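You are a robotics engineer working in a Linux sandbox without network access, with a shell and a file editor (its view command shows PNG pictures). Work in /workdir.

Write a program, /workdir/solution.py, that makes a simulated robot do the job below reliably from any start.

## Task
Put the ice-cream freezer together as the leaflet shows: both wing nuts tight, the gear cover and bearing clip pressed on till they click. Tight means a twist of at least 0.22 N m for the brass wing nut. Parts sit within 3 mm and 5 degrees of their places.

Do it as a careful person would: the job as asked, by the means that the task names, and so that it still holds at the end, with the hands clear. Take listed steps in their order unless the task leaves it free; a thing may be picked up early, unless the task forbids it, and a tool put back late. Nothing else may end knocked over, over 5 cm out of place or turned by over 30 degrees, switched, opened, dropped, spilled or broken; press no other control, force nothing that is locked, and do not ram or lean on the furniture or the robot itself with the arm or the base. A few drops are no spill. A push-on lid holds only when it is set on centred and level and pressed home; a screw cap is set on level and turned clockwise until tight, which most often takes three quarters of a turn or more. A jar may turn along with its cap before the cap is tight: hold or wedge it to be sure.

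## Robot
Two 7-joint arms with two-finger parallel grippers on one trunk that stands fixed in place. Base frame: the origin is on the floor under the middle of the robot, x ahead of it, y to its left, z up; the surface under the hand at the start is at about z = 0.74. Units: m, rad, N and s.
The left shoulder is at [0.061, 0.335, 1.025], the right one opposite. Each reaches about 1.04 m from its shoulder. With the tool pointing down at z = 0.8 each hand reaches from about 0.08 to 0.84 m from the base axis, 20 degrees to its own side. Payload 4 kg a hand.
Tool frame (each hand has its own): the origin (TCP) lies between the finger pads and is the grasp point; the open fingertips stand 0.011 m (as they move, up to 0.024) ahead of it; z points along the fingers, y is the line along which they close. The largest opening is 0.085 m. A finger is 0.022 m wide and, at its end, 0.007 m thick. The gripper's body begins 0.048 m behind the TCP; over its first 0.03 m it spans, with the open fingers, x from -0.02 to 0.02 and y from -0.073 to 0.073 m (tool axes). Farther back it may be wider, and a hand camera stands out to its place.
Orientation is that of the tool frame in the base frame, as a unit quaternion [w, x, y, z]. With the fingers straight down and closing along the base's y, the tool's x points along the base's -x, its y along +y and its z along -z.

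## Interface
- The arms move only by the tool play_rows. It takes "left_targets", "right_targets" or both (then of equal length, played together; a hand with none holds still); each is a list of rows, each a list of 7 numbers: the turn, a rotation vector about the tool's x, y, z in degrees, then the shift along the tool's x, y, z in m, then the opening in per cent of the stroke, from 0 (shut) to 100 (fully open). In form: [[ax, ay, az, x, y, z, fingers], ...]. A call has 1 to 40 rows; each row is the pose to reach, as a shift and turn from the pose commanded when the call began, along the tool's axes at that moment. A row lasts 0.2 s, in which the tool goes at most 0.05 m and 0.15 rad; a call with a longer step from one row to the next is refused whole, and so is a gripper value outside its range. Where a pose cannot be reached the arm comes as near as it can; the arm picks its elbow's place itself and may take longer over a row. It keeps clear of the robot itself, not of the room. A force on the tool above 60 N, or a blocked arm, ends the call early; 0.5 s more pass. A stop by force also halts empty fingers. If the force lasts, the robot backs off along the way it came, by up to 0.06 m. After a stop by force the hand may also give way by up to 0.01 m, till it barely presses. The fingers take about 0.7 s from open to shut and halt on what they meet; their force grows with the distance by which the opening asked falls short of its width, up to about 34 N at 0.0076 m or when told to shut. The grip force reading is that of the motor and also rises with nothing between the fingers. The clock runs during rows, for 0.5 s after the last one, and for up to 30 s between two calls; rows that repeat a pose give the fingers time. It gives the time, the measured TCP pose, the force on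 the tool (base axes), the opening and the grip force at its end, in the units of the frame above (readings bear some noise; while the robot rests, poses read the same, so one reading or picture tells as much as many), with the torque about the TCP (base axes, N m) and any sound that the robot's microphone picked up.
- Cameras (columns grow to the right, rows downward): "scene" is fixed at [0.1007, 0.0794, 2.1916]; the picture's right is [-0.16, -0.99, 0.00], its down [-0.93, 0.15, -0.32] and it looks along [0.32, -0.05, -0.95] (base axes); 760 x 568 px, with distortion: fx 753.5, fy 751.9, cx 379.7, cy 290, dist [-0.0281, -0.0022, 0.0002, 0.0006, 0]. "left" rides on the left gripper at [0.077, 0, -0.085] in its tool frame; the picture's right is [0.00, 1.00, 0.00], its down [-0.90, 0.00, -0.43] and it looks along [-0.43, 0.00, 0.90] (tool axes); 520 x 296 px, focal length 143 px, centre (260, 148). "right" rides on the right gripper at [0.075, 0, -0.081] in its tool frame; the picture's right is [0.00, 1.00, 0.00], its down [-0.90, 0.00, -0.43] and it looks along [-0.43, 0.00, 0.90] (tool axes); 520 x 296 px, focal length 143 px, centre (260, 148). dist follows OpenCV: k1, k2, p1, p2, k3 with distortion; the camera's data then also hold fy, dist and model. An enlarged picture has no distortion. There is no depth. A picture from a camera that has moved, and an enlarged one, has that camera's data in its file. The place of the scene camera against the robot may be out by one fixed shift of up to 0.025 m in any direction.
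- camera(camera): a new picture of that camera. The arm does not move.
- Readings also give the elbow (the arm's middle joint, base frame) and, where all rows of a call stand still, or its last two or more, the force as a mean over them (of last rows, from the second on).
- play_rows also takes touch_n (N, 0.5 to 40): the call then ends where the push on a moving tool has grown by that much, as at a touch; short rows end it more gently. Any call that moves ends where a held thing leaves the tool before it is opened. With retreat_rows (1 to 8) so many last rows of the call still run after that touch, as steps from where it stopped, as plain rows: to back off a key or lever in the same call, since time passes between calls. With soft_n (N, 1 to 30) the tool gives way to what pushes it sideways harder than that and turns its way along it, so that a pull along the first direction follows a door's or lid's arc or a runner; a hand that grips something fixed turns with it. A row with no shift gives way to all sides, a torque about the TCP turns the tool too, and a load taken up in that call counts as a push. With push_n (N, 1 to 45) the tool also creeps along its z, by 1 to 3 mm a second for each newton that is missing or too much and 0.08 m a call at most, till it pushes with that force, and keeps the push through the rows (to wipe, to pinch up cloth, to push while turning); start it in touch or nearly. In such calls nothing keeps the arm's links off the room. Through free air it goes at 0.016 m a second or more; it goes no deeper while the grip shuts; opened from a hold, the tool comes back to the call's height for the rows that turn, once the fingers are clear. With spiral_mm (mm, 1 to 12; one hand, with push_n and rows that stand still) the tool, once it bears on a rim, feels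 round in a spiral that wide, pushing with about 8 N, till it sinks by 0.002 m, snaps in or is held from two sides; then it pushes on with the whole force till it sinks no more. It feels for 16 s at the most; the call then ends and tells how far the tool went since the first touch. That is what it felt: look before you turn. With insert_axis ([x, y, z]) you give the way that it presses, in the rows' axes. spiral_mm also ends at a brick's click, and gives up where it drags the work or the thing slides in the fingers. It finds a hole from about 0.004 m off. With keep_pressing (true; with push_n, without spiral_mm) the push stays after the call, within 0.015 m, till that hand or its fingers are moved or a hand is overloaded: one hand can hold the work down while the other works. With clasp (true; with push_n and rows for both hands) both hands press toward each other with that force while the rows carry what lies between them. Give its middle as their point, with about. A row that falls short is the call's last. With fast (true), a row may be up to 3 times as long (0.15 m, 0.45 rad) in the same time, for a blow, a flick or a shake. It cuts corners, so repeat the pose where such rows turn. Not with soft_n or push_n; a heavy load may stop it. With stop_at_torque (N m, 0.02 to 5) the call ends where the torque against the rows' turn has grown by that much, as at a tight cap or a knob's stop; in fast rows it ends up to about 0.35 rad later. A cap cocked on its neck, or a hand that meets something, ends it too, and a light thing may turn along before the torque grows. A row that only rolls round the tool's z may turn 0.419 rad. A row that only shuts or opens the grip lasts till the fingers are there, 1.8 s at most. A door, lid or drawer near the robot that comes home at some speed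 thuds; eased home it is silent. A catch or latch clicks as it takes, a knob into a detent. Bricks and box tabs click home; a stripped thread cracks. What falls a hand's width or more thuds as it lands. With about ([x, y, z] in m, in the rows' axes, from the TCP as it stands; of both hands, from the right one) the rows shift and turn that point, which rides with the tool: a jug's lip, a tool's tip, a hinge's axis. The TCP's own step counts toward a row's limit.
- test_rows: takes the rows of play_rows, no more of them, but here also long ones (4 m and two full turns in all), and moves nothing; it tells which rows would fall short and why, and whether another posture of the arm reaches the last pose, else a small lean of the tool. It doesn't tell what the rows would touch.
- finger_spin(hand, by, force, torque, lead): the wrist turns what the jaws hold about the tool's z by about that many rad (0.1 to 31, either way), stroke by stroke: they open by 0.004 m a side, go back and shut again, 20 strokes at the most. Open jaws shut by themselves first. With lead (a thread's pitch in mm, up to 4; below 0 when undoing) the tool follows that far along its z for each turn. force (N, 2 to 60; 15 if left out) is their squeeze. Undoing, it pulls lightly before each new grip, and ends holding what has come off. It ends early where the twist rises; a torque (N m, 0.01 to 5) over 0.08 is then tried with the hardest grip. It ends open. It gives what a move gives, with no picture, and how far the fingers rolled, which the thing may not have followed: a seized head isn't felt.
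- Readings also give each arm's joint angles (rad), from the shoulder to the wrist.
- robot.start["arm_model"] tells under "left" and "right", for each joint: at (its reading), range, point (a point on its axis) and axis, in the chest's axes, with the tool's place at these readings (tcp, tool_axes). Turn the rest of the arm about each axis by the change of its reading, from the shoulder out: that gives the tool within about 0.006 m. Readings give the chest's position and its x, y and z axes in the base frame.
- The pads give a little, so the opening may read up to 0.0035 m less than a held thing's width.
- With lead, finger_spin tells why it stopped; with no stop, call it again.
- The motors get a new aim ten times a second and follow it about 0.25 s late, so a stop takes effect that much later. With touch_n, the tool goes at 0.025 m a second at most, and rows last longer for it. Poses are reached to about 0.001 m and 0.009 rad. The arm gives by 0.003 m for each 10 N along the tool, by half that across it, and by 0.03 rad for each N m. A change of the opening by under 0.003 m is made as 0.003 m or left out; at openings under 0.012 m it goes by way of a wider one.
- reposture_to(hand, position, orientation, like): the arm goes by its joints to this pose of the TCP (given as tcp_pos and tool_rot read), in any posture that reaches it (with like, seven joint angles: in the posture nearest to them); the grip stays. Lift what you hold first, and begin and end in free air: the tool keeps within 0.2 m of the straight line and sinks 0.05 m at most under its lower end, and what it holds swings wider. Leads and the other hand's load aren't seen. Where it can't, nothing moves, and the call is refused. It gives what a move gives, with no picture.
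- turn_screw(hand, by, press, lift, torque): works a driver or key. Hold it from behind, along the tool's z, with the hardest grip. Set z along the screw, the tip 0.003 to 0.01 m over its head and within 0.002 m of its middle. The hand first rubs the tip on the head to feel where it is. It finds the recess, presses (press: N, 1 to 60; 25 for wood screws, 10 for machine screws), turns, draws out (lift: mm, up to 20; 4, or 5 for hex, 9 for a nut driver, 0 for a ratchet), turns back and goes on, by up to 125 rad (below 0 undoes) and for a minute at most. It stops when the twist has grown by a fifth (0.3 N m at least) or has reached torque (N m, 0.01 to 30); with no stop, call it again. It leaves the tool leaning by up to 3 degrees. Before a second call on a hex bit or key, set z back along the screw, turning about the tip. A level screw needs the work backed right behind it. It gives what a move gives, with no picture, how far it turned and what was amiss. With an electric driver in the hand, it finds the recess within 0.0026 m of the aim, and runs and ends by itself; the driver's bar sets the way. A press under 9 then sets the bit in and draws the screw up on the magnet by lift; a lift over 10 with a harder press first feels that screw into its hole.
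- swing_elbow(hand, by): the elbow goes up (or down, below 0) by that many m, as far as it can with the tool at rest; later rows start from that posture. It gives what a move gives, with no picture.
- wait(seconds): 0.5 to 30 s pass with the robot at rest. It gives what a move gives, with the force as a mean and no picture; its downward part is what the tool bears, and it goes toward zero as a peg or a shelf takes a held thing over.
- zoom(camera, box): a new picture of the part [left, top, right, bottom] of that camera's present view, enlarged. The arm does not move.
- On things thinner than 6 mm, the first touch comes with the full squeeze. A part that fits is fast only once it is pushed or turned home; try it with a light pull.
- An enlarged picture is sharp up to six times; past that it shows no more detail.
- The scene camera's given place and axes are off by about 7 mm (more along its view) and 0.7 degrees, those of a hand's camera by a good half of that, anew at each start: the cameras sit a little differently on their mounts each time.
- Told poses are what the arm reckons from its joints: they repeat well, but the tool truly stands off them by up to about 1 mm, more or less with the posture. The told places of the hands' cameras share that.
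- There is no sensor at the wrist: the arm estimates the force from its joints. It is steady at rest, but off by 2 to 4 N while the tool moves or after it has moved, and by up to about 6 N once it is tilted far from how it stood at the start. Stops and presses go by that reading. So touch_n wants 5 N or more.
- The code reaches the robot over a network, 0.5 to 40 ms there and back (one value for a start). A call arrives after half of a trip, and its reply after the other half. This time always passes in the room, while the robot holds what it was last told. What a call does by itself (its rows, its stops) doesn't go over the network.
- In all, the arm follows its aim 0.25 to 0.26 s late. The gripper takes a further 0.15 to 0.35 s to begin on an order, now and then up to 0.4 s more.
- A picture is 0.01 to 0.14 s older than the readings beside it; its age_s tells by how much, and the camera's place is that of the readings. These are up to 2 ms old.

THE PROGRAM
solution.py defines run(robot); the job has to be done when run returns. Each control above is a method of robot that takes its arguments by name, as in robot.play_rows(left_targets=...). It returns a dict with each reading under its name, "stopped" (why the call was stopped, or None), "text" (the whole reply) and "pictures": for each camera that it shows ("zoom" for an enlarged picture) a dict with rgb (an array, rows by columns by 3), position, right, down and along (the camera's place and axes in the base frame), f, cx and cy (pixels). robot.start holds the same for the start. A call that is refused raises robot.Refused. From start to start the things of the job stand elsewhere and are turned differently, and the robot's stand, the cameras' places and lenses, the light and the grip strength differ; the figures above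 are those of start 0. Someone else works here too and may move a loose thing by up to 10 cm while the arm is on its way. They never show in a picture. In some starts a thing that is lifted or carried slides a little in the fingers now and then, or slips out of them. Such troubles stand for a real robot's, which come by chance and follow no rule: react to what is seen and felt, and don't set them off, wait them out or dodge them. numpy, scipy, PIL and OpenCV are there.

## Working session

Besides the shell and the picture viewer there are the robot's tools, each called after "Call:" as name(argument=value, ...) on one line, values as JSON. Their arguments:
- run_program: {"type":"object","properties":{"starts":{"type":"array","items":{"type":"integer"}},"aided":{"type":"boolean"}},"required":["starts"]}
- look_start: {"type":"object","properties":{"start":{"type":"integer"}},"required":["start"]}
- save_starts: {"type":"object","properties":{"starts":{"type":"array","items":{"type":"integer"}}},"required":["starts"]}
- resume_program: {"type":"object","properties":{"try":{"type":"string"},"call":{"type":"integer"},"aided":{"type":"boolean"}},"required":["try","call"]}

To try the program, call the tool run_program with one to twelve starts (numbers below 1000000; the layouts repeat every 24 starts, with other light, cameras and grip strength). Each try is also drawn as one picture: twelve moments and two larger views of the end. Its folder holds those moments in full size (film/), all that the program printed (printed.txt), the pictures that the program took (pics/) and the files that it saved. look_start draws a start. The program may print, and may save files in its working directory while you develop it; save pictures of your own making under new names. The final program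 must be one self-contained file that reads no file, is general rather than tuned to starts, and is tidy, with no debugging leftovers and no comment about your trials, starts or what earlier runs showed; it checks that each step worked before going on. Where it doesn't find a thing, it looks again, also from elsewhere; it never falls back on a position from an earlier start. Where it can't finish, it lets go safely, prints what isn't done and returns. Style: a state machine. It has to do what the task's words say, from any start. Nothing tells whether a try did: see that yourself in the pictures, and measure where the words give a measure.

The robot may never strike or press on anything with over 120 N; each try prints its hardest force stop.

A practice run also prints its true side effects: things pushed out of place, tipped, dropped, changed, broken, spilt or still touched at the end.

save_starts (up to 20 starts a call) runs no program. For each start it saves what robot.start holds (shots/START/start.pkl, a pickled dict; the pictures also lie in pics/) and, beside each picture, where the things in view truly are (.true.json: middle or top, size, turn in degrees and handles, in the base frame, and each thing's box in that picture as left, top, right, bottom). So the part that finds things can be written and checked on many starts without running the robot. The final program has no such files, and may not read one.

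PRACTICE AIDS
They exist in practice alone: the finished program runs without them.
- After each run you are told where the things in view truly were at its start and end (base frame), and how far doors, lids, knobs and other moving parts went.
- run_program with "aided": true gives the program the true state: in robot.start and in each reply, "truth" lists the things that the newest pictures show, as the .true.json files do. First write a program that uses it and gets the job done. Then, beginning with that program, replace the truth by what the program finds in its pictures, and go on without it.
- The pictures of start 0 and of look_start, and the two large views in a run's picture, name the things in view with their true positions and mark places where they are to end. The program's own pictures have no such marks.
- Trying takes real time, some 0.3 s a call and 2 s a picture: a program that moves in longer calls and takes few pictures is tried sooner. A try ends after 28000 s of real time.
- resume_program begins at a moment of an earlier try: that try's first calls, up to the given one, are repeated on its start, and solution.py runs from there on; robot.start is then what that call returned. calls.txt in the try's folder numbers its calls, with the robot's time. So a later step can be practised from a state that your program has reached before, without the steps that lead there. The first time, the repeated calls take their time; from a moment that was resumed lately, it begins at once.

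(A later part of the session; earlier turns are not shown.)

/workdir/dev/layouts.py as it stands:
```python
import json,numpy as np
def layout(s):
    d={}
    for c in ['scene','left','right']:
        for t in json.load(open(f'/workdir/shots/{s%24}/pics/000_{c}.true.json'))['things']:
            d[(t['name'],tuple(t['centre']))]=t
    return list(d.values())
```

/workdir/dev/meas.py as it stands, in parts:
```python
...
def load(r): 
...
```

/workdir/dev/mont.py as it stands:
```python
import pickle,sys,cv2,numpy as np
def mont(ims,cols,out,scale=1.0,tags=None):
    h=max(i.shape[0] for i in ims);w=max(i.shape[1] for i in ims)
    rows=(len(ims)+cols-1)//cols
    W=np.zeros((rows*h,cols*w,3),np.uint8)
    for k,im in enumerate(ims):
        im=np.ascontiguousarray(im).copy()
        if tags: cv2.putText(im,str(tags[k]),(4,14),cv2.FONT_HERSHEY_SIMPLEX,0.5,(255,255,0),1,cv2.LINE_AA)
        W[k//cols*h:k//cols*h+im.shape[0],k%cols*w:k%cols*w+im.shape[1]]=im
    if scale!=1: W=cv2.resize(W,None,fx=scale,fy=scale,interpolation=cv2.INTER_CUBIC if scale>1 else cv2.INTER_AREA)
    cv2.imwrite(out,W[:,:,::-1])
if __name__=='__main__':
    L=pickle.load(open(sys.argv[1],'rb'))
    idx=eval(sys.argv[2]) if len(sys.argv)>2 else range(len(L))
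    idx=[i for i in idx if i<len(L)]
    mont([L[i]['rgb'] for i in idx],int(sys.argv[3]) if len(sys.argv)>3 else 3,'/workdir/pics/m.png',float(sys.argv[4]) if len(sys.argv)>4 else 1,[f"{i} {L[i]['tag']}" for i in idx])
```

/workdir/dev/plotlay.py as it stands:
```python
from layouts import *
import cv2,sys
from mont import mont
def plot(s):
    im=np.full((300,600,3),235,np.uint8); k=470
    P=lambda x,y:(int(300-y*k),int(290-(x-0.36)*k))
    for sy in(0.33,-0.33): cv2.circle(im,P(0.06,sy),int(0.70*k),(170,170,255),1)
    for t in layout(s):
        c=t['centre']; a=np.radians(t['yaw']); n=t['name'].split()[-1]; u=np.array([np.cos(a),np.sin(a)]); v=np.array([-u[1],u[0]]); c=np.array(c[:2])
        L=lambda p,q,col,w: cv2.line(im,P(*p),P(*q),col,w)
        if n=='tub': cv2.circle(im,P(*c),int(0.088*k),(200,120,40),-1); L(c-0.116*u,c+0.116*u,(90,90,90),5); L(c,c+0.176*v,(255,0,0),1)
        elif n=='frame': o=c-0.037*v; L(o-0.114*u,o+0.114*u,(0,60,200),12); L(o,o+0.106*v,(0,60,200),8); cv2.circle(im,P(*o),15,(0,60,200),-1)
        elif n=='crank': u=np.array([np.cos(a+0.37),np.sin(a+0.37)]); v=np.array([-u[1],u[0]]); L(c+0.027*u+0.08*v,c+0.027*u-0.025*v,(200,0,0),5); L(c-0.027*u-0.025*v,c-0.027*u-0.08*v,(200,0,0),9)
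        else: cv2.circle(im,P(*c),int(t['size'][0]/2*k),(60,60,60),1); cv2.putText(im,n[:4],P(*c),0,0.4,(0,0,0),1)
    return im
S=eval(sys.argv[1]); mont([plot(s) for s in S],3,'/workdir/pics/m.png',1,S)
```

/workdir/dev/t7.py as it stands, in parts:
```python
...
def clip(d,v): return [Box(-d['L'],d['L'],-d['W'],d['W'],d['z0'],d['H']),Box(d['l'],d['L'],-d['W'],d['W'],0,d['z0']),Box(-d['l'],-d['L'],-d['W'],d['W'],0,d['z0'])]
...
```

View /workdir/pics/m.png

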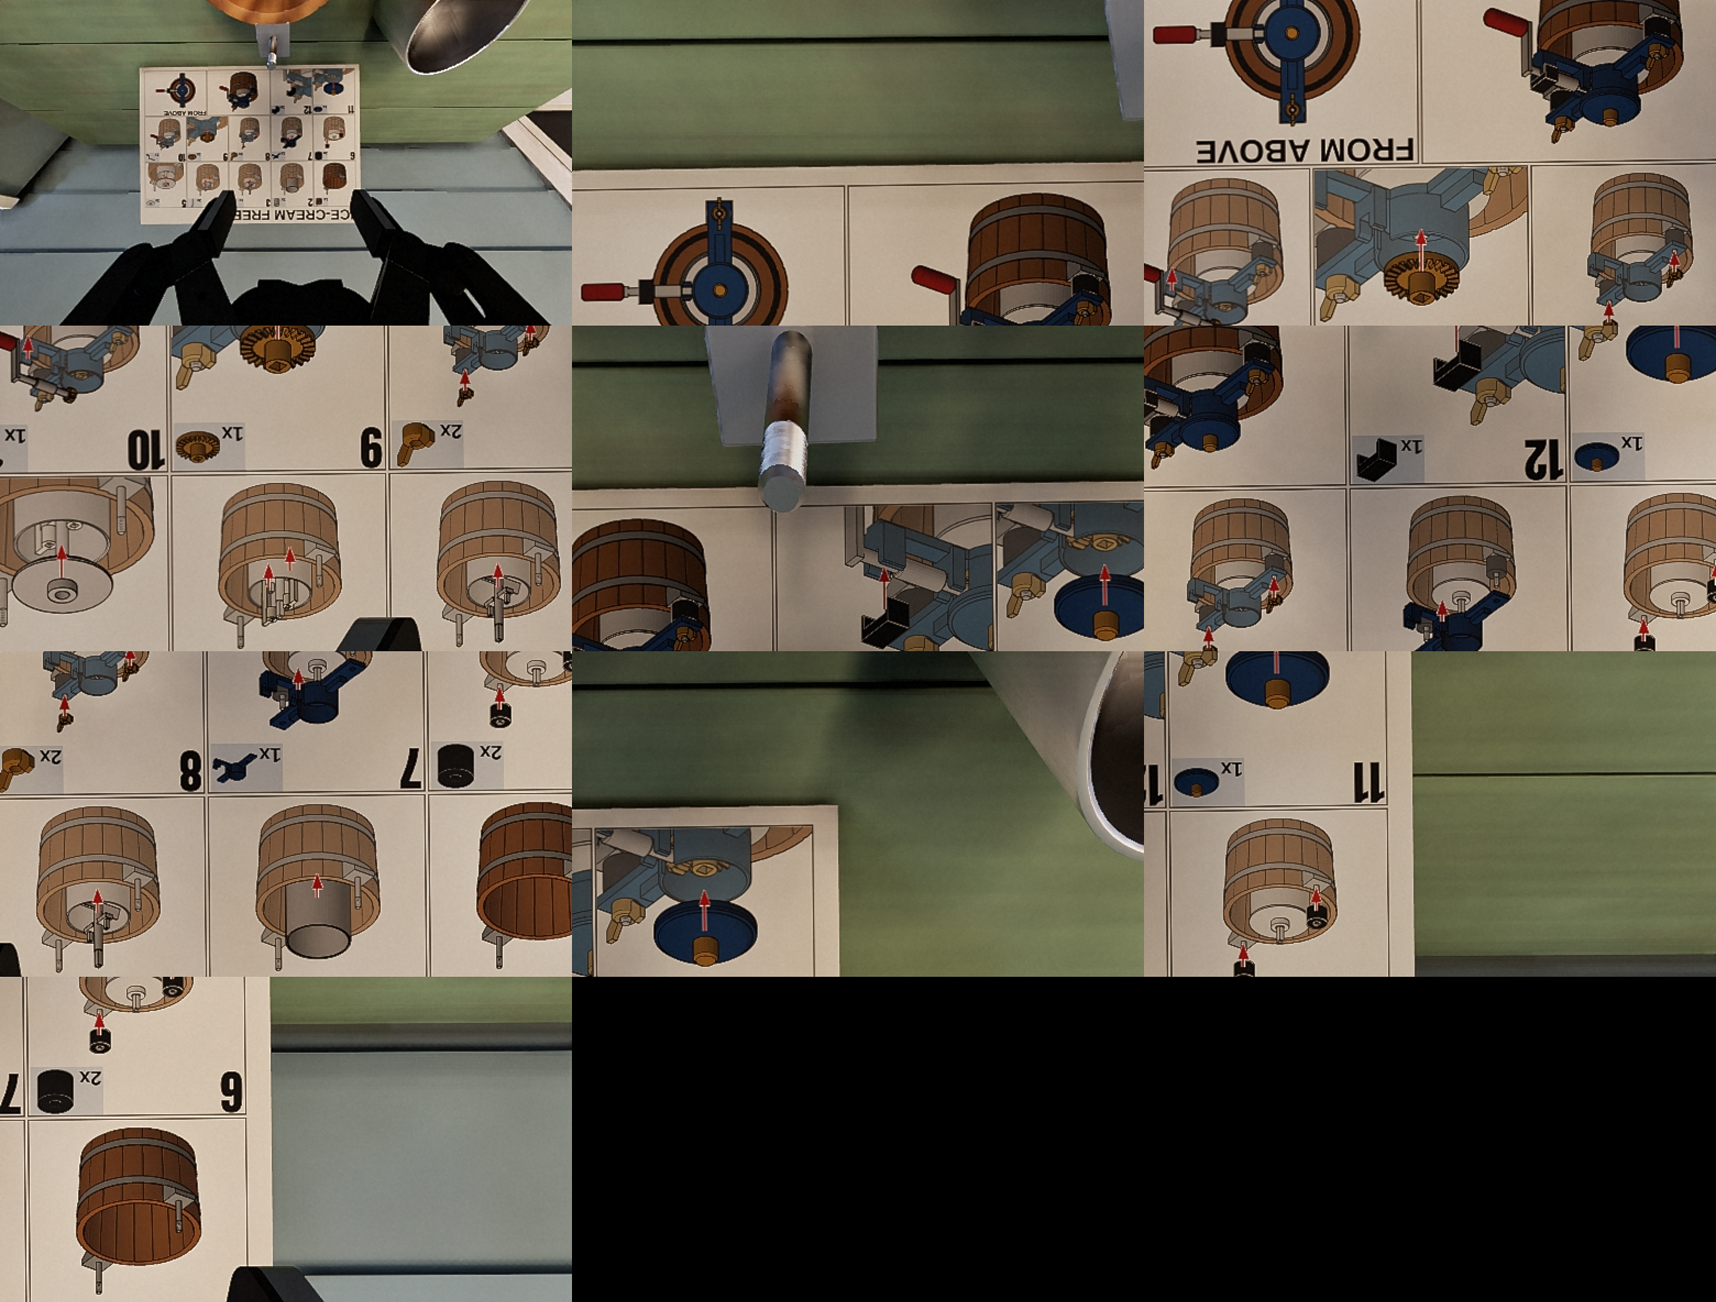

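```bash
cd /workdir/dev && python - <<'E'
from layouts import *
SL=np.array([61,335]);SR=np.array([61,-335])
for s in range(24):
    L=layout(s); o=''
    for t in L:
        c=np.array(t['centre'][:2])*1000; n=t['name'].split()[-1]; dl=np.linalg.norm(c-SL); dr=np.linalg.norm(c-SR)
        if n=='tub':
            u=np.array([np.cos(np.radians(t['yaw'])),np.sin(np.radians(t['yaw']))])*99
            o=f"{s:2d} tub {c[0]:.0f},{c[1]:4.0f},{t['yaw']:4.0f} L{dl:.0f} R{dr:.0f} studs "+' '.join(f'{min(np.linalg.norm(c+k*u-SL),np.linalg.norm(c+k*u-SR)):.0f}' for k in(1,-1))+' |'
        else: o+=f" {n[:3]}{'L' if dl<dr else 'R'}{min(dl,dr)/10:.0f}"
    print(o)
E
python plotlay.py "[0,1,2,3,4,5,6,7,8,9,10,11]"
```

```text
 0 tub 670,  30,   1 L681 R710 studs 770 595 | cylL71 dasL50 scrL60 scrL62 lidL44 fraR60 spaR55 spaL74 geaL47 craR46 nutR67 nutR42 covR63 cliR48
 1 tub 600,  30, -90 L619 R651 studs 601 577 | cylL72 dasL51 scrL67 scrL65 lidL48 fraR58 spaL38 spaL41 geaL50 craR41 nutR48 nutR71 covR77 cliR81
 2 tub 715, 104,   5 L694 R788 studs 785 605 | cylL63 dasL46 scrL55 scrL57 lidL43 fraR59 spaL73 spaL50 geaR40 craR43 nutR77 nutR69 covR50 cliR74 staL56
 3 tub 623, 100, -95 L609 R711 studs 646 587 | cylL66 dasL51 scrL67 scrL67 lidL47 fraR65 spaL42 spaL39 geaL49 craR46 nutR80 nutR59 covL76 cliR82
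 4 tub 596,  62, -91 L601 R666 studs 611 564 | cylL78 dasL44 scrL60 scrL64 lidL47 fraR64 spaL53 spaL74 geaR44 craR50 nutR64 nutR45 covR69 cliR76
 5 tub 600,  80, -90 L596 R680 studs 625 561 | cylL44 dasL41 scrL74 scrL72 lidL70 fraR67 spaL68 spaL65 geaR70 craR48 nutR70 nutR42 covR81 cliR57
 6 tub 625,  69, -84 L624 R694 studs 651 578 | cylL42 dasL53 scrL69 scrL72 lidL51 fraR65 spaL50 spaL64 geaR42 craR49 nutR50 nutR81 covL78 cliR53
 7 tub 676, 101,  -7 L658 R754 studs 755 562 | cylL67 dasL52 scrL67 scrL65 lidL51 fraR65 spaL47 spaL48 geaL51 craR46 nutR52 nutR41 covR79 cliR47
 8 tub 600, -70, -90 L674 R601 studs 564 620 | cylL61 dasL79 scrL70 scrL70 lidL49 fraR61 spaL75 spaL43 geaR42 craR40 nutR45 nutR61 covR76 cliR72
 9 tub 629, -69, -97 L697 R627 studs 581 656 | cylL80 dasL60 scrL65 scrL63 lidL51 fraR64 spaR50 spaL70 geaR41 craR49 nutR65 nutR77 covR81 cliR51 staL64
10 tub 576,  70, -91 L579 R655 studs 598 543 | cylL74 dasL45 scrL65 scrL63 lidL60 fraR64 spaL43 spaL41 geaR55 craR43 nutR78 nutR64 covR81 cliR51
11 tub 627, 102, -87 L612 R715 studs 661 577 | cylL71 dasL47 scrL60 scrL65 lidL51 fraR74 spaL40 spaL71 geaR59 craR45 nutL53 nutR53 covL76 cliR58
12 tub 652,  86,  16 L641 R726 studs 721 568 | cylL68 dasL47 scrL69 scrL70 lidL55 fraR64 spaL37 spaL45 geaR65 craR50 nutR57 nutR79 covR78 cliR48
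13 tub 650,  80, -90 L642 R721 studs 668 609 | cylL79 dasL73 scrL64 scrL67 lidL51 fraR73 spaL49 spaL59 geaR59 craR48 nutR60 nutR58 covL81 cliR54
14 tub 634, -44, -79 L687 R643 studs 623 622 | cylL62 dasR50 scrL71 scrL70 lidL48 fraR84 spaL40 spaL38 geaR44 craR46 nutR58 nutR51 covR61 cliL82
15 tub 722,  60,   4 L716 R770 studs 806 629 | cylL66 dasL48 scrL70 scrL69 lidL49 fraR62 spaL37 spaL37 geaR77 craR47 nutR44 nutR67 covL49 cliR54
16 tub 559,  -6, 177 L604 R597 studs 521 679 | cylL75 dasL60 scrL59 scrL58 lidL46 fraR80 spaR73 spaL56 geaR53 craR47 nutR42 nutR56 covR66 cliR75 staL59
17 tub 638,  72, -87 L634 R706 studs 659 595 | cylL82 dasL79 scrL65 scrL69 lidL53 fraR68 spaL48 spaL52 geaL53 craR53 nutR52 nutR51 covR65 cliR88
18 tub 621, 100, -89 L607 R709 studs 654 575 | cylL75 dasL43 scrL71 scrL72 lidL56 fraR69 spaL46 spaL46 geaR41 craR44 nutR60 nutR82 covR70 cliL52
19 tub 580,  64, -90 L585 R655 studs 599 547 | cylL69 dasL40 scrL64 scrL65 lidL44 fraR63 spaL43 spaL64 geaL78 craR43 nutR55 nutR70 covR81 cliR53
20 tub 657, -27, -87 L697 R671 studs 637 647 | cylL79 dasL64 scrL68 scrL68 lidL55 fraR80 spaL52 spaL45 geaR53 craR47 nutR58 nutR57 covR65 cliR78
21 tub 600,  80, -90 L596 R680 studs 625 561 | cylL59 dasL40 scrL63 scrL64 lidL46 fraR63 spaL74 spaL51 geaL71 craR46 nutR71 nutR47 covL77 cliR61
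22 tub 659,  83,   6 L649 R730 studs 737 564 | cylL72 dasL56 scrL70 scrL73 lidL46 fraR62 spaL57 spaL47 geaL43 craR44 nutR40 nutR66 covR78 cliR52
23 tub 650,  34, -91 L661 R695 studs 646 624 | cylL83 dasL57 scrL67 scrL66 lidL79 fraR72 spaL55 spaL77 geaR55 craR47 nutR50 nutR63 covR74 cliR55
```

View /workdir/pics/m.png

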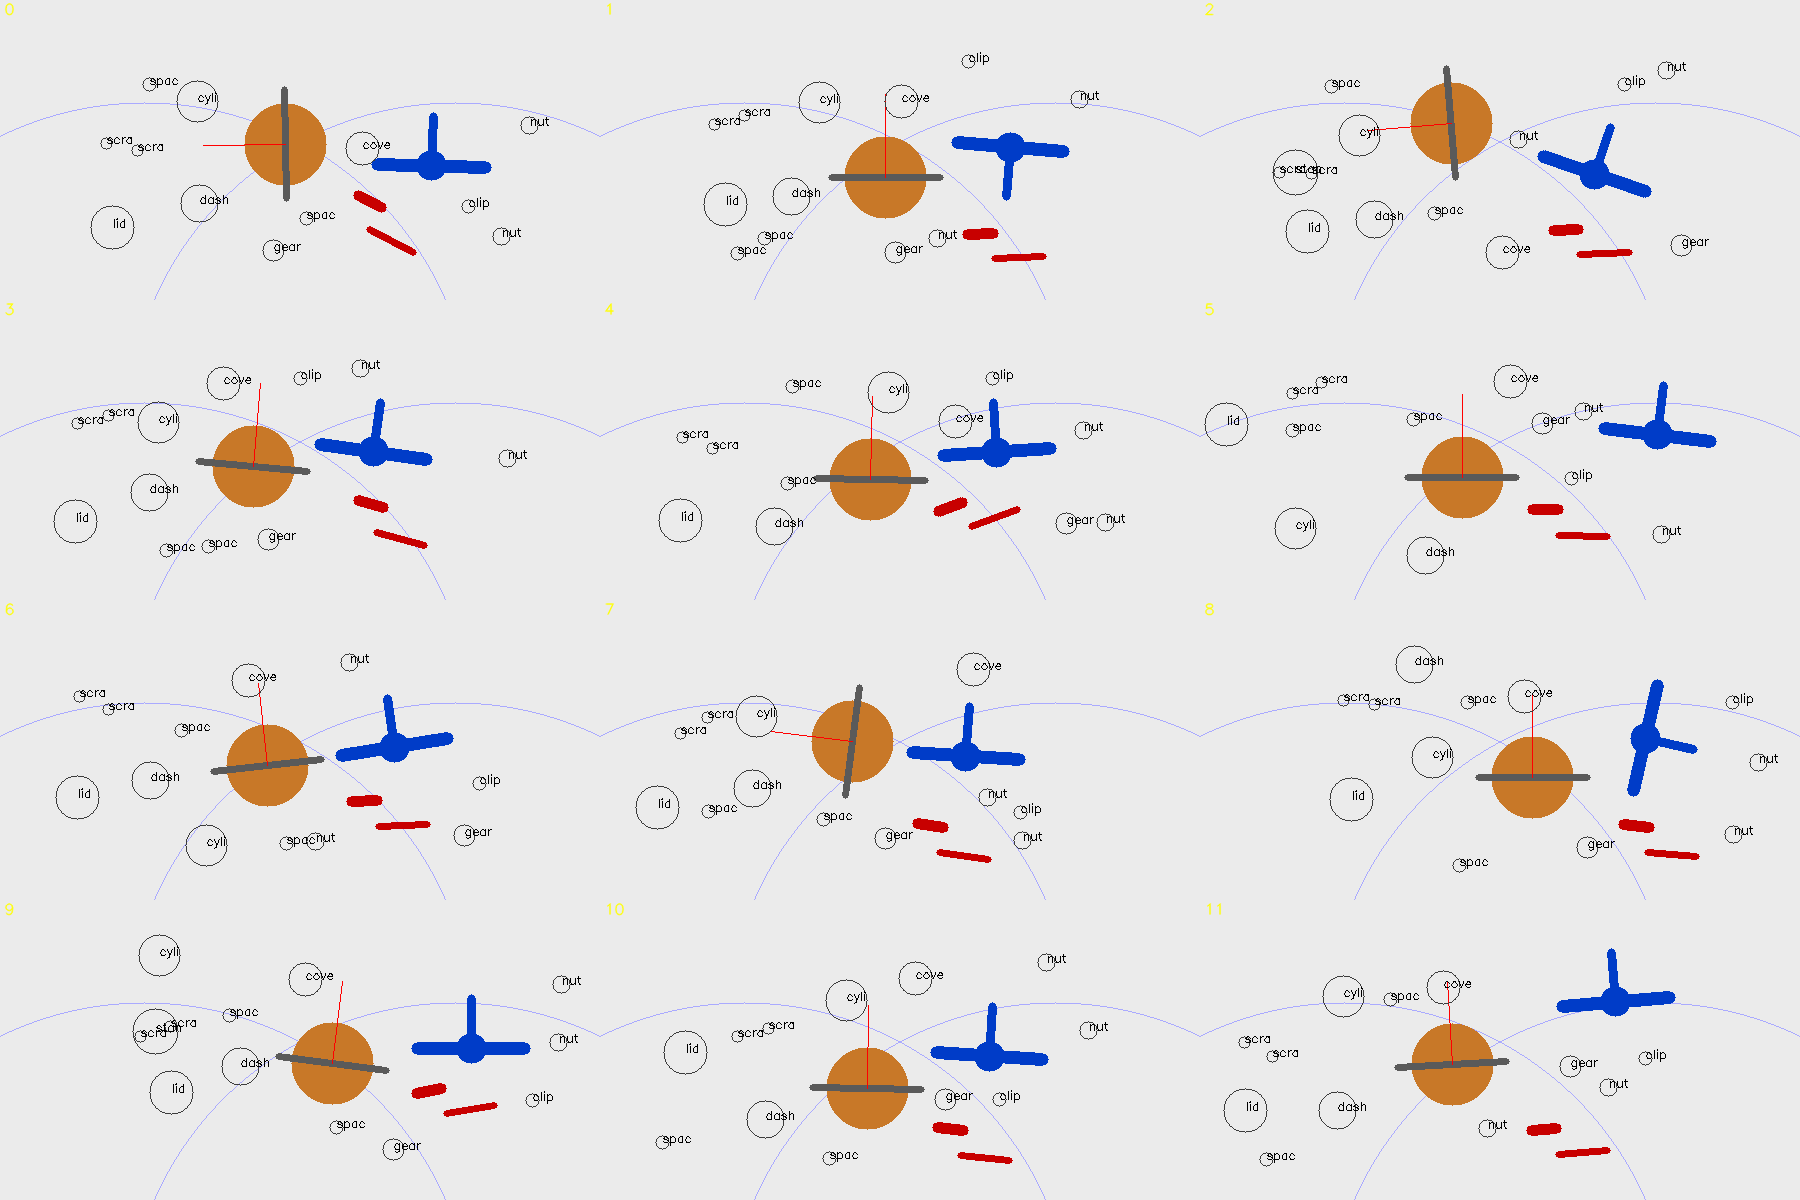

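```bash
cd /workdir/dev && ls ../runs/006_start0/film ../runs/004_start0/film; python - <<'E'
import cv2,glob
from mont import mont
fs=sorted(glob.glob('../runs/004_start0/film/*.png'))+sorted(glob.glob('../runs/004_start0/film/*.jpg'))
ims=[cv2.imread(f)[:,:,::-1] for f in fs]
print(ims[0].shape)
mont([ims[i] for i in (1,3,5,7,9,10)],3,'/workdir/pics/m.png',0.9)
import pickle
for r in ('005_start0','005_start1','005_start10'):
  L=pickle.load(open(f'../runs/{r}/shots.pkl','rb'))
  print({str((t['name'],t['centre'],t['size'],t['yaw'],t['tilt'])) for p in L for t in (p['truth'] or []) if 'leaf' in t['name'] or 'stand' in t['name']})
E
grep -l leaflet ../shots/*/pics/*.true.json | wc -l; grep -h -o '"name": "[^"]*"' ../shots/*/pics/*.true.json | sort | uniq -c
```

```text
../runs/004_start0/film:
00_0s.png
01_14s.png
02_36s.png
03_47s.png
04_65s.png
05_77s.png
06_97s.png
07_109s.png
08_129s.png
09_145s.png
10_172s.png
11_191s.png

../runs/006_start0/film:
00_0s.png
01_6s.png
02_6s.png
03_10s.png
04_13s.png
05_16s.png
06_16s.png
07_17s.png
08_23s.png
09_30s.png
10_30s.png
11_34s.png
(400, 640, 3)
0
     72 "name": "black bearing clip"
    144 "name": "black spacer"
     72 "name": "blue gear cover"
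     72 "name": "blue gear frame"
     72 "name": "brass crown gear"
    144 "name": "brass wing nut"
     72 "name": "cream cylinder"
     72 "name": "cylinder lid"
     72 "name": "dasher"
      9 "name": "drying stand"
     72 "name": "freezer crank"
    144 "name": "white scraper"
     72 "name": "wooden freezer tub"Traceback (most recent call last):
  File "<stdin>", line 10, in <module>
KeyError: 'truth'
```

View /workdir/pics/m.png

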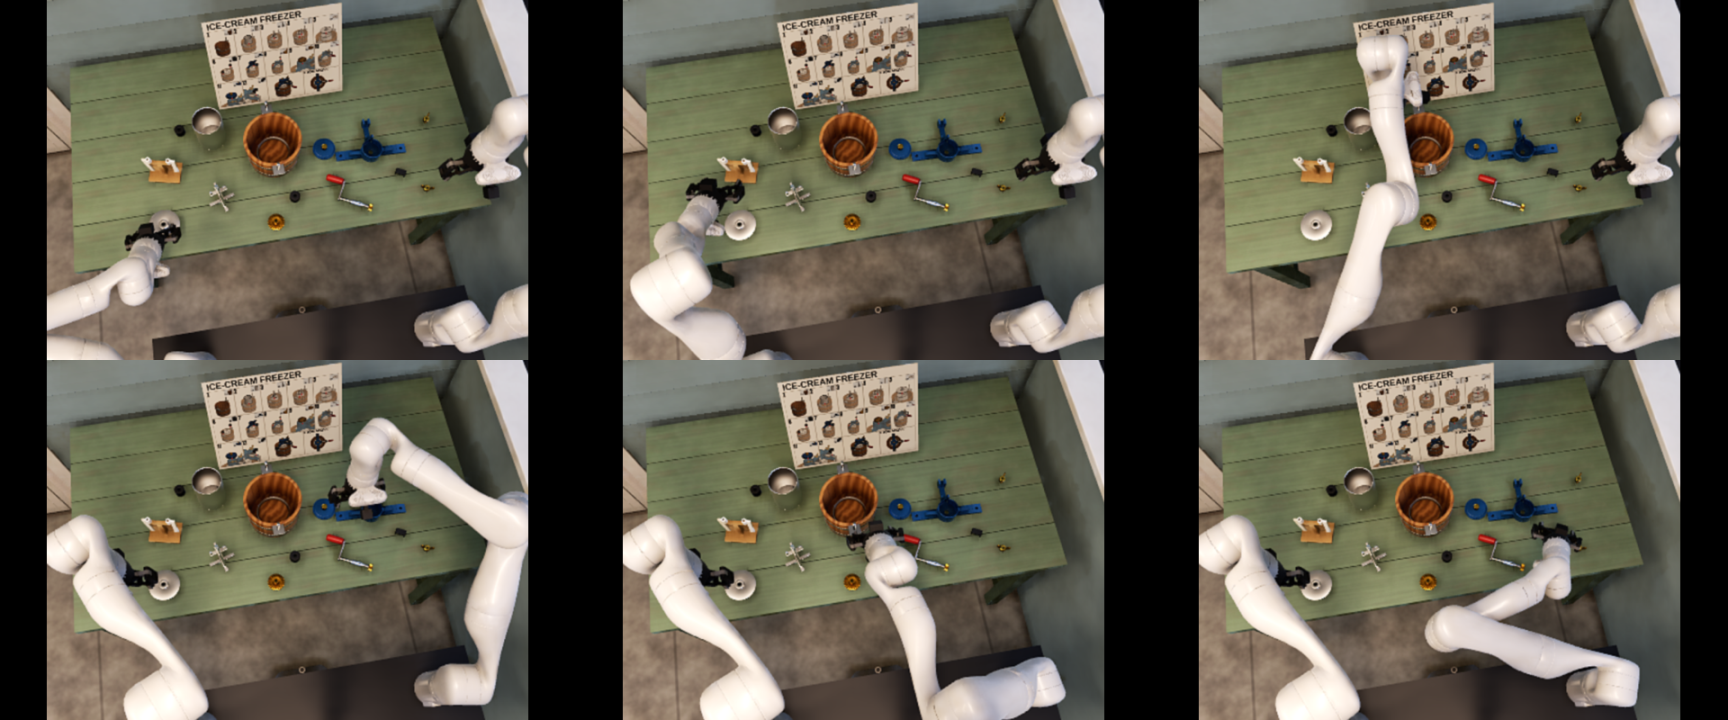

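```bash
mkdir -p /workdir/src && cd /workdir && python - <<'E'
import pickle
s=pickle.load(open('shots/1/start.pkl','rb'))
am=s['arm_model']
for h in('left','right'):
    print(h,{k:(v if k!='joints' else [j['range'] for j in v]) for k,v in am[h].items()} if isinstance(am[h],dict) else am[h])
print({k:v for k,v in s['pictures']['left'].items() if k!='rgb'})
print([k for k in s])
E
cat > src/a_geometry.py <<'E'
"""Assembles the hand-cranked ice-cream freezer, step by step as the leaflet shows.

Every part is a small model made of prisms and tubes. The models are fitted to the pictures of the hand cameras, and
they also serve to choose grasps that are within reach and clear of everything else.
Lengths are in mm and angles in degrees; a pose is a 4 x 4 matrix.
"""
from dataclasses import dataclass, field
from functools import cached_property, lru_cache
from itertools import product

import cv2
import numpy as np
from numpy.linalg import inv, norm
from scipy.spatial import ConvexHull
from scipy.spatial.transform import Rotation

TABLE = 740.0


class Trouble(Exception):
    """Something did not go as planned; the text says what."""


# ---------------------------------------------------------------------------------------------------------- geometry

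def rigid(rotation, position):
    matrix = np.eye(4)
    matrix[:3, :3], matrix[:3, 3] = rotation, position
    return matrix


def pose(x=0.0, y=0.0, z=0.0, yaw=0.0, pitch=0.0, roll=0.0):
    return rigid(Rotation.from_euler("ZYX", [yaw, pitch, roll], degrees=True).as_matrix(), (x, y, z))


def twist(change):
    """The pose made by a shift (first three numbers) and a rotation vector (last three)."""
    return rigid(Rotation.from_rotvec(change[3:], degrees=True).as_matrix(), change[:3])


def turn_of(matrix):
    return Rotation.from_matrix(matrix[:3, :3]).as_rotvec(degrees=True)


def shifted(matrix, x=0.0, y=0.0, z=0.0):
    return rigid(np.eye(3), (x, y, z)) @ matrix


def apply(matrix, points):
    return np.asarray(points, float) @ matrix[:3, :3].T + matrix[:3, 3]


def yaw_of(matrix):
    return np.degrees(np.arctan2(matrix[..., 1, 0], matrix[..., 0, 0]))


def angle_between(a, b):
    return np.degrees(np.arccos(np.clip((a * b).sum(-1) / (norm(a, axis=-1) * norm(b, axis=-1)), -1, 1)))


def wrap(angle, period=360.0):
    return (angle + period / 2) % period - period / 2


def unit(vectors):
    return vectors / (norm(vectors, axis=-1, keepdims=True) + 1e-12)


def along_lines(starts, ends, spacing=1.5, most=30):
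    """Points spread along straight lines, with the direction of the line at each."""
    points, tangents = [], []
    for a, b in zip(np.asarray(starts, float), np.asarray(ends, float)):
        count = int(np.clip(norm(b - a) / spacing, 1, most))
        points.append(a + np.outer((np.arange(count) + 1) / (count + 1), b - a))
        tangents.append(np.tile(unit(b - a), (count, 1)))
    return np.concatenate(points), np.concatenate(tangents)


def along_circle(radius, z):
    angles = np.linspace(0, 2 * np.pi, int(np.clip(4 * radius, 20, 120)), endpoint=False)
    cos, sin = np.cos(angles), np.sin(angles)
    return np.c_[radius * cos, radius * sin, np.full(len(cos), z)], np.c_[-sin, cos, 0 * cos]


def joined(pairs):
    return tuple(np.concatenate(column) for column in zip(*pairs))


def spread(low, high, spacing=5.0):
    return np.linspace(low, high, int(np.ceil(abs(high - low) / spacing)) + 1)


class Prism:
    """A convex outline drawn out from z0 to z1, in the frame `at` of its part."""

    def __init__(self, outline, z0, z1, colour=None, at=np.eye(4), drawn=True):
        outline = np.array(outline, float)
        hull = ConvexHull(outline)
        self.outline, self.z0, self.z1 = outline[hull.vertices], z0, z1
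        self.colour, self.at, self.drawn = colour, at, drawn
        self.normals = np.r_[np.c_[hull.equations[:, :2], np.zeros(len(hull.equations))], [[0, 0, 1], [0, 0, -1]]]
        self.offsets = np.r_[-hull.equations[:, 2], z1, -z0]
        self.corners = np.array([(x, y, z) for z in (z0, z1) for x, y in self.outline])

    @cached_property
    def frame_lines(self):
        low, high = np.split(self.corners, 2)
        return along_lines(np.r_[low, high, low], np.r_[np.roll(low, 1, 0), np.roll(high, 1, 0), high])

    def edges(self, eye):
        return self.frame_lines

    def skin(self):
        rim = np.r_[self.outline, along_lines(self.outline, np.roll(self.outline, 1, 0), 5.0, 99)[0]]
        low, high = self.outline.min(0), self.outline.max(0)
        face = np.array(list(product(spread(low[0], high[0]), spread(low[1], high[1]), (self.z0, self.z1))))
        return np.r_[[(x, y, z) for x, y in rim for z in spread(self.z0, self.z1)], face[self.gap(face) < 1e-6]]

    def gap(self, points):
        return (points @ self.normals.T - self.offsets).max(1)

    def hides(self, points, eye, margin):
        room = self.offsets + margin - points @ self.normals.T
        rate = (eye - points) @ self.normals.T
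        rate[np.abs(rate) < 1e-9] = 1e-9
        enters = np.where(rate < 0, room / rate, 0).max(1)
        leaves = np.where(rate > 0, room / rate, 1).min(1)
        return np.maximum(enters, 0) < np.minimum(leaves, 1)


def box(x0, x1, y0, y1, z0, z1, colour=None, **options):
    return Prism(list(product((x0, x1), (y0, y1))), z0, z1, colour, **options)


class Tube:
    """A cylinder about the z axis of the frame `at`, hollow if it has a bore."""

    def __init__(self, radius, z0, z1, colour=None, bore=0.0, at=np.eye(4), drawn=True):
        self.radius, self.bore, self.z0, self.z1 = radius, bore, z0, z1
        self.colour, self.at, self.drawn = colour, at, drawn

    @cached_property
    def rims(self):
        return joined(along_circle(r, z) for r in (self.radius, self.bore) if r for z in (self.z0, self.z1))

    def edges(self, eye):
        half = np.arccos(min(1.0, self.radius / max(np.hypot(eye[0], eye[1]), 1e-6)))
        angles = np.arctan2(eye[1], eye[0]) + np.array([half, -half])
        feet = np.c_[self.radius * np.cos(angles), self.radius * np.sin(angles), [self.z0] * 2]
        return joined([self.rims, along_lines(feet, feet + (0, 0, self.z1 - self.z0))])

    def skin(self):
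        rings = set(product({self.radius, self.bore or self.radius}, spread(self.z0, self.z1)))
        rings |= set(product(spread(self.bore, self.radius), (self.z0, self.z1)))
        return np.array([(r * np.cos(a), r * np.sin(a), z) for r, z in rings
                         for a in np.linspace(0, 2 * np.pi, int(1.3 * r) + 4, endpoint=False)])

    def gap(self, points):
        r = np.hypot(points[:, 0], points[:, 1])
        inner = self.bore - r if self.bore else -r - self.radius
        return np.max([r - self.radius, inner, self.z0 - points[:, 2], points[:, 2] - self.z1], axis=0)

    def hides(self, points, eye, margin):
        ray = eye - points
        rise = np.where(np.abs(ray[:, 2]) < 1e-9, 1e-9, ray[:, 2])
        ends = (np.array([[self.z0 - margin], [self.z1 + margin]]) - points[:, 2]) / rise
        first, last = np.clip(np.sort(ends, axis=0), 0, 1)
        nearest = np.clip(-(points[:, :2] * ray[:, :2]).sum(1) / ((ray[:, :2] ** 2).sum(1) + 1e-12), first, last)
        least, *outer = (norm(points[:, :2] + ray[:, :2] * t[:, None], axis=1) for t in (nearest, first, last))
        return (last > first) & (least < self.radius + margin) & (np.maximum(*outer) > self.bore - margin)


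def circle(radius, z, x=0.0, y=0.0):
    points, tangents = along_circle(radius, z)
    return points + (x, y, 0), tangents


def square(half, z, x=0.0):
    corners = np.array([(x + half, half, z), (x - half, half, z), (x - half, -half, z), (x + half, -half, z)])
    return along_lines(corners, np.roll(corners, 1, 0), 1.0)


class Shape:
    """Solids, and marks: further edges that show in a picture."""

    def __init__(self, solids, marks=()):
        self.solids, self.marks = solids, list(marks)
        self.into = [inv(solid.at) for solid in solids]

    @cached_property
    def points(self):
        return np.concatenate([apply(solid.at, solid.skin()) for solid in self.solids])

    @cached_property
    def middle(self):
        return (self.points.min(0) + self.points.max(0)) / 2

    @cached_property
    def size(self):
        return norm(self.points - self.middle, axis=1).max()

    def edges(self, eye):
        """The edges that the shape itself does not hide from an eye."""
        pairs = list(self.marks)
        for solid, into in zip(self.solids, self.into):
            if solid.drawn:
                points, tangents = solid.edges(apply(into, eye))
                pairs.append((apply(solid.at, points), tangents @ solid.at[:3, :3].T))
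        points, tangents = joined(pairs)
        seen = ~self.hides(points, eye, -0.15)
        return points[seen], tangents[seen]

    def hides(self, points, eye, margin):
        hidden = np.zeros(len(points), bool)
        for solid, into in zip(self.solids, self.into):
            hidden |= solid.hides(apply(into, points), apply(into, eye), margin)
        return hidden

    def gap(self, points):
        """About the distance of each point from the shape; below zero inside it."""
        return np.min([solid.gap(apply(into, points)) for solid, into in zip(self.solids, self.into)], axis=0)
E
```

```text
left {'at': [0.07662, 0.31329, -0.52046, 1.49854, 0.15691, 1.37043, 2.53457], 'range': [[-3.05433, 3.05433], [-2.19911, 2.19911], [-3.05433, 3.05433], [0.03491, 2.53073], [-3.05433, 3.05433], [-2.04204, 2.04204], [-3.05433, 3.05433]], 'point': [[0.06, 0.33, -0.1284], [0.0604, 0.3354, 0.0], [0.1255, 0.3367, 0.2001], [0.1868, 0.3265, 0.4013], [0.3511, 0.2046, 0.361], [0.4363, 0.1453, 0.34], [0.4363, 0.145, 0.1725]], 'axis': [[0.0, 0.0, -1.0], [0.0766, 0.9971, 0.0], [0.3073, -0.0236, 0.9513], [0.5381, 0.8288, -0.1532], [0.805, -0.5592, -0.198], [0.5705, 0.8213, -0.0001], [0.0007, -0.0007, -1.0]], 'slides': [False, False, False, False, False, False, False], 'tcp': [0.4364, 0.1449, 0.0305], 'tool_axes': [[-1.0, 0.0001, -0.0007], [0.0001, 1.0, -0.0007], [0.0007, -0.0007, -1.0]]}
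right {'at': [-0.19827, 0.29793, -0.80512, 1.51896, 0.2159, 1.41581, 2.52375], 'range': [[-3.05433, 3.05433], [-2.19911, 2.19911], [-3.05433, 3.05433], [0.03491, 2.53073], [-3.05433, 3.05433], [-2.04204, 2.04204], [-3.05433, 3.05433]], 'point': [[0.06, -0.33, -0.1284], [0.0589, -0.3353, 0.0], [0.1182, -0.3537, 0.2011], [0.1753, -0.3606, 0.4036], [0.3397, -0.2361, 0.3729], [0.425, -0.1753, 0.3566], [0.425, -0.1751, 0.1892]], 'axis': [[0.0, 0.0, 1.0], [0.1969, 0.9804, 0.0], [-0.2877, 0.0578, -0.956], [-0.5391, 0.8152, 0.2116], [-0.8054, -0.5725, 0.1537], [-0.5794, 0.815, -0.0001], [-0.0007, -0.0003, 1.0]], 'slides': [False, False, False, False, False, False, False], 'tcp': [0.4251, -0.1751, 0.0471], 'tool_axes': [[-1.0, -0.0001, -0.0007], [-0.0001, 1.0, 0.0003], [0.0007, 0.0003, -1.0]]}
{'position': array([0.359 , 0.1445, 1.1399]), 'right': array([-1.e-03,  1.e+00, -6.e-04]), 'down': array([0.9026, 0.0012, 0.4306]), 'along': array([ 4.306e-01, -1.000e-04, -9.026e-01]), 'f': 143.0, 'cx': 260.0, 'cy': 148.0, 'age_s': 0.045}
['stopped', 'text', 'time', 'left_tcp_pos', 'left_tool_rot', 'left_ft_force', 'left_ft_torque', 'left_grip_width', 'left_gripper_force', 'left_joint angles', 'left_elbow', 'right_tcp_pos', 'right_tool_rot', 'right_ft_force', 'right_ft_torque', 'right_grip_width', 'right_gripper_force', 'right_joint angles', 'right_elbow', 'chest position', 'chest axes', 'pictures', 'arm_model']
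```

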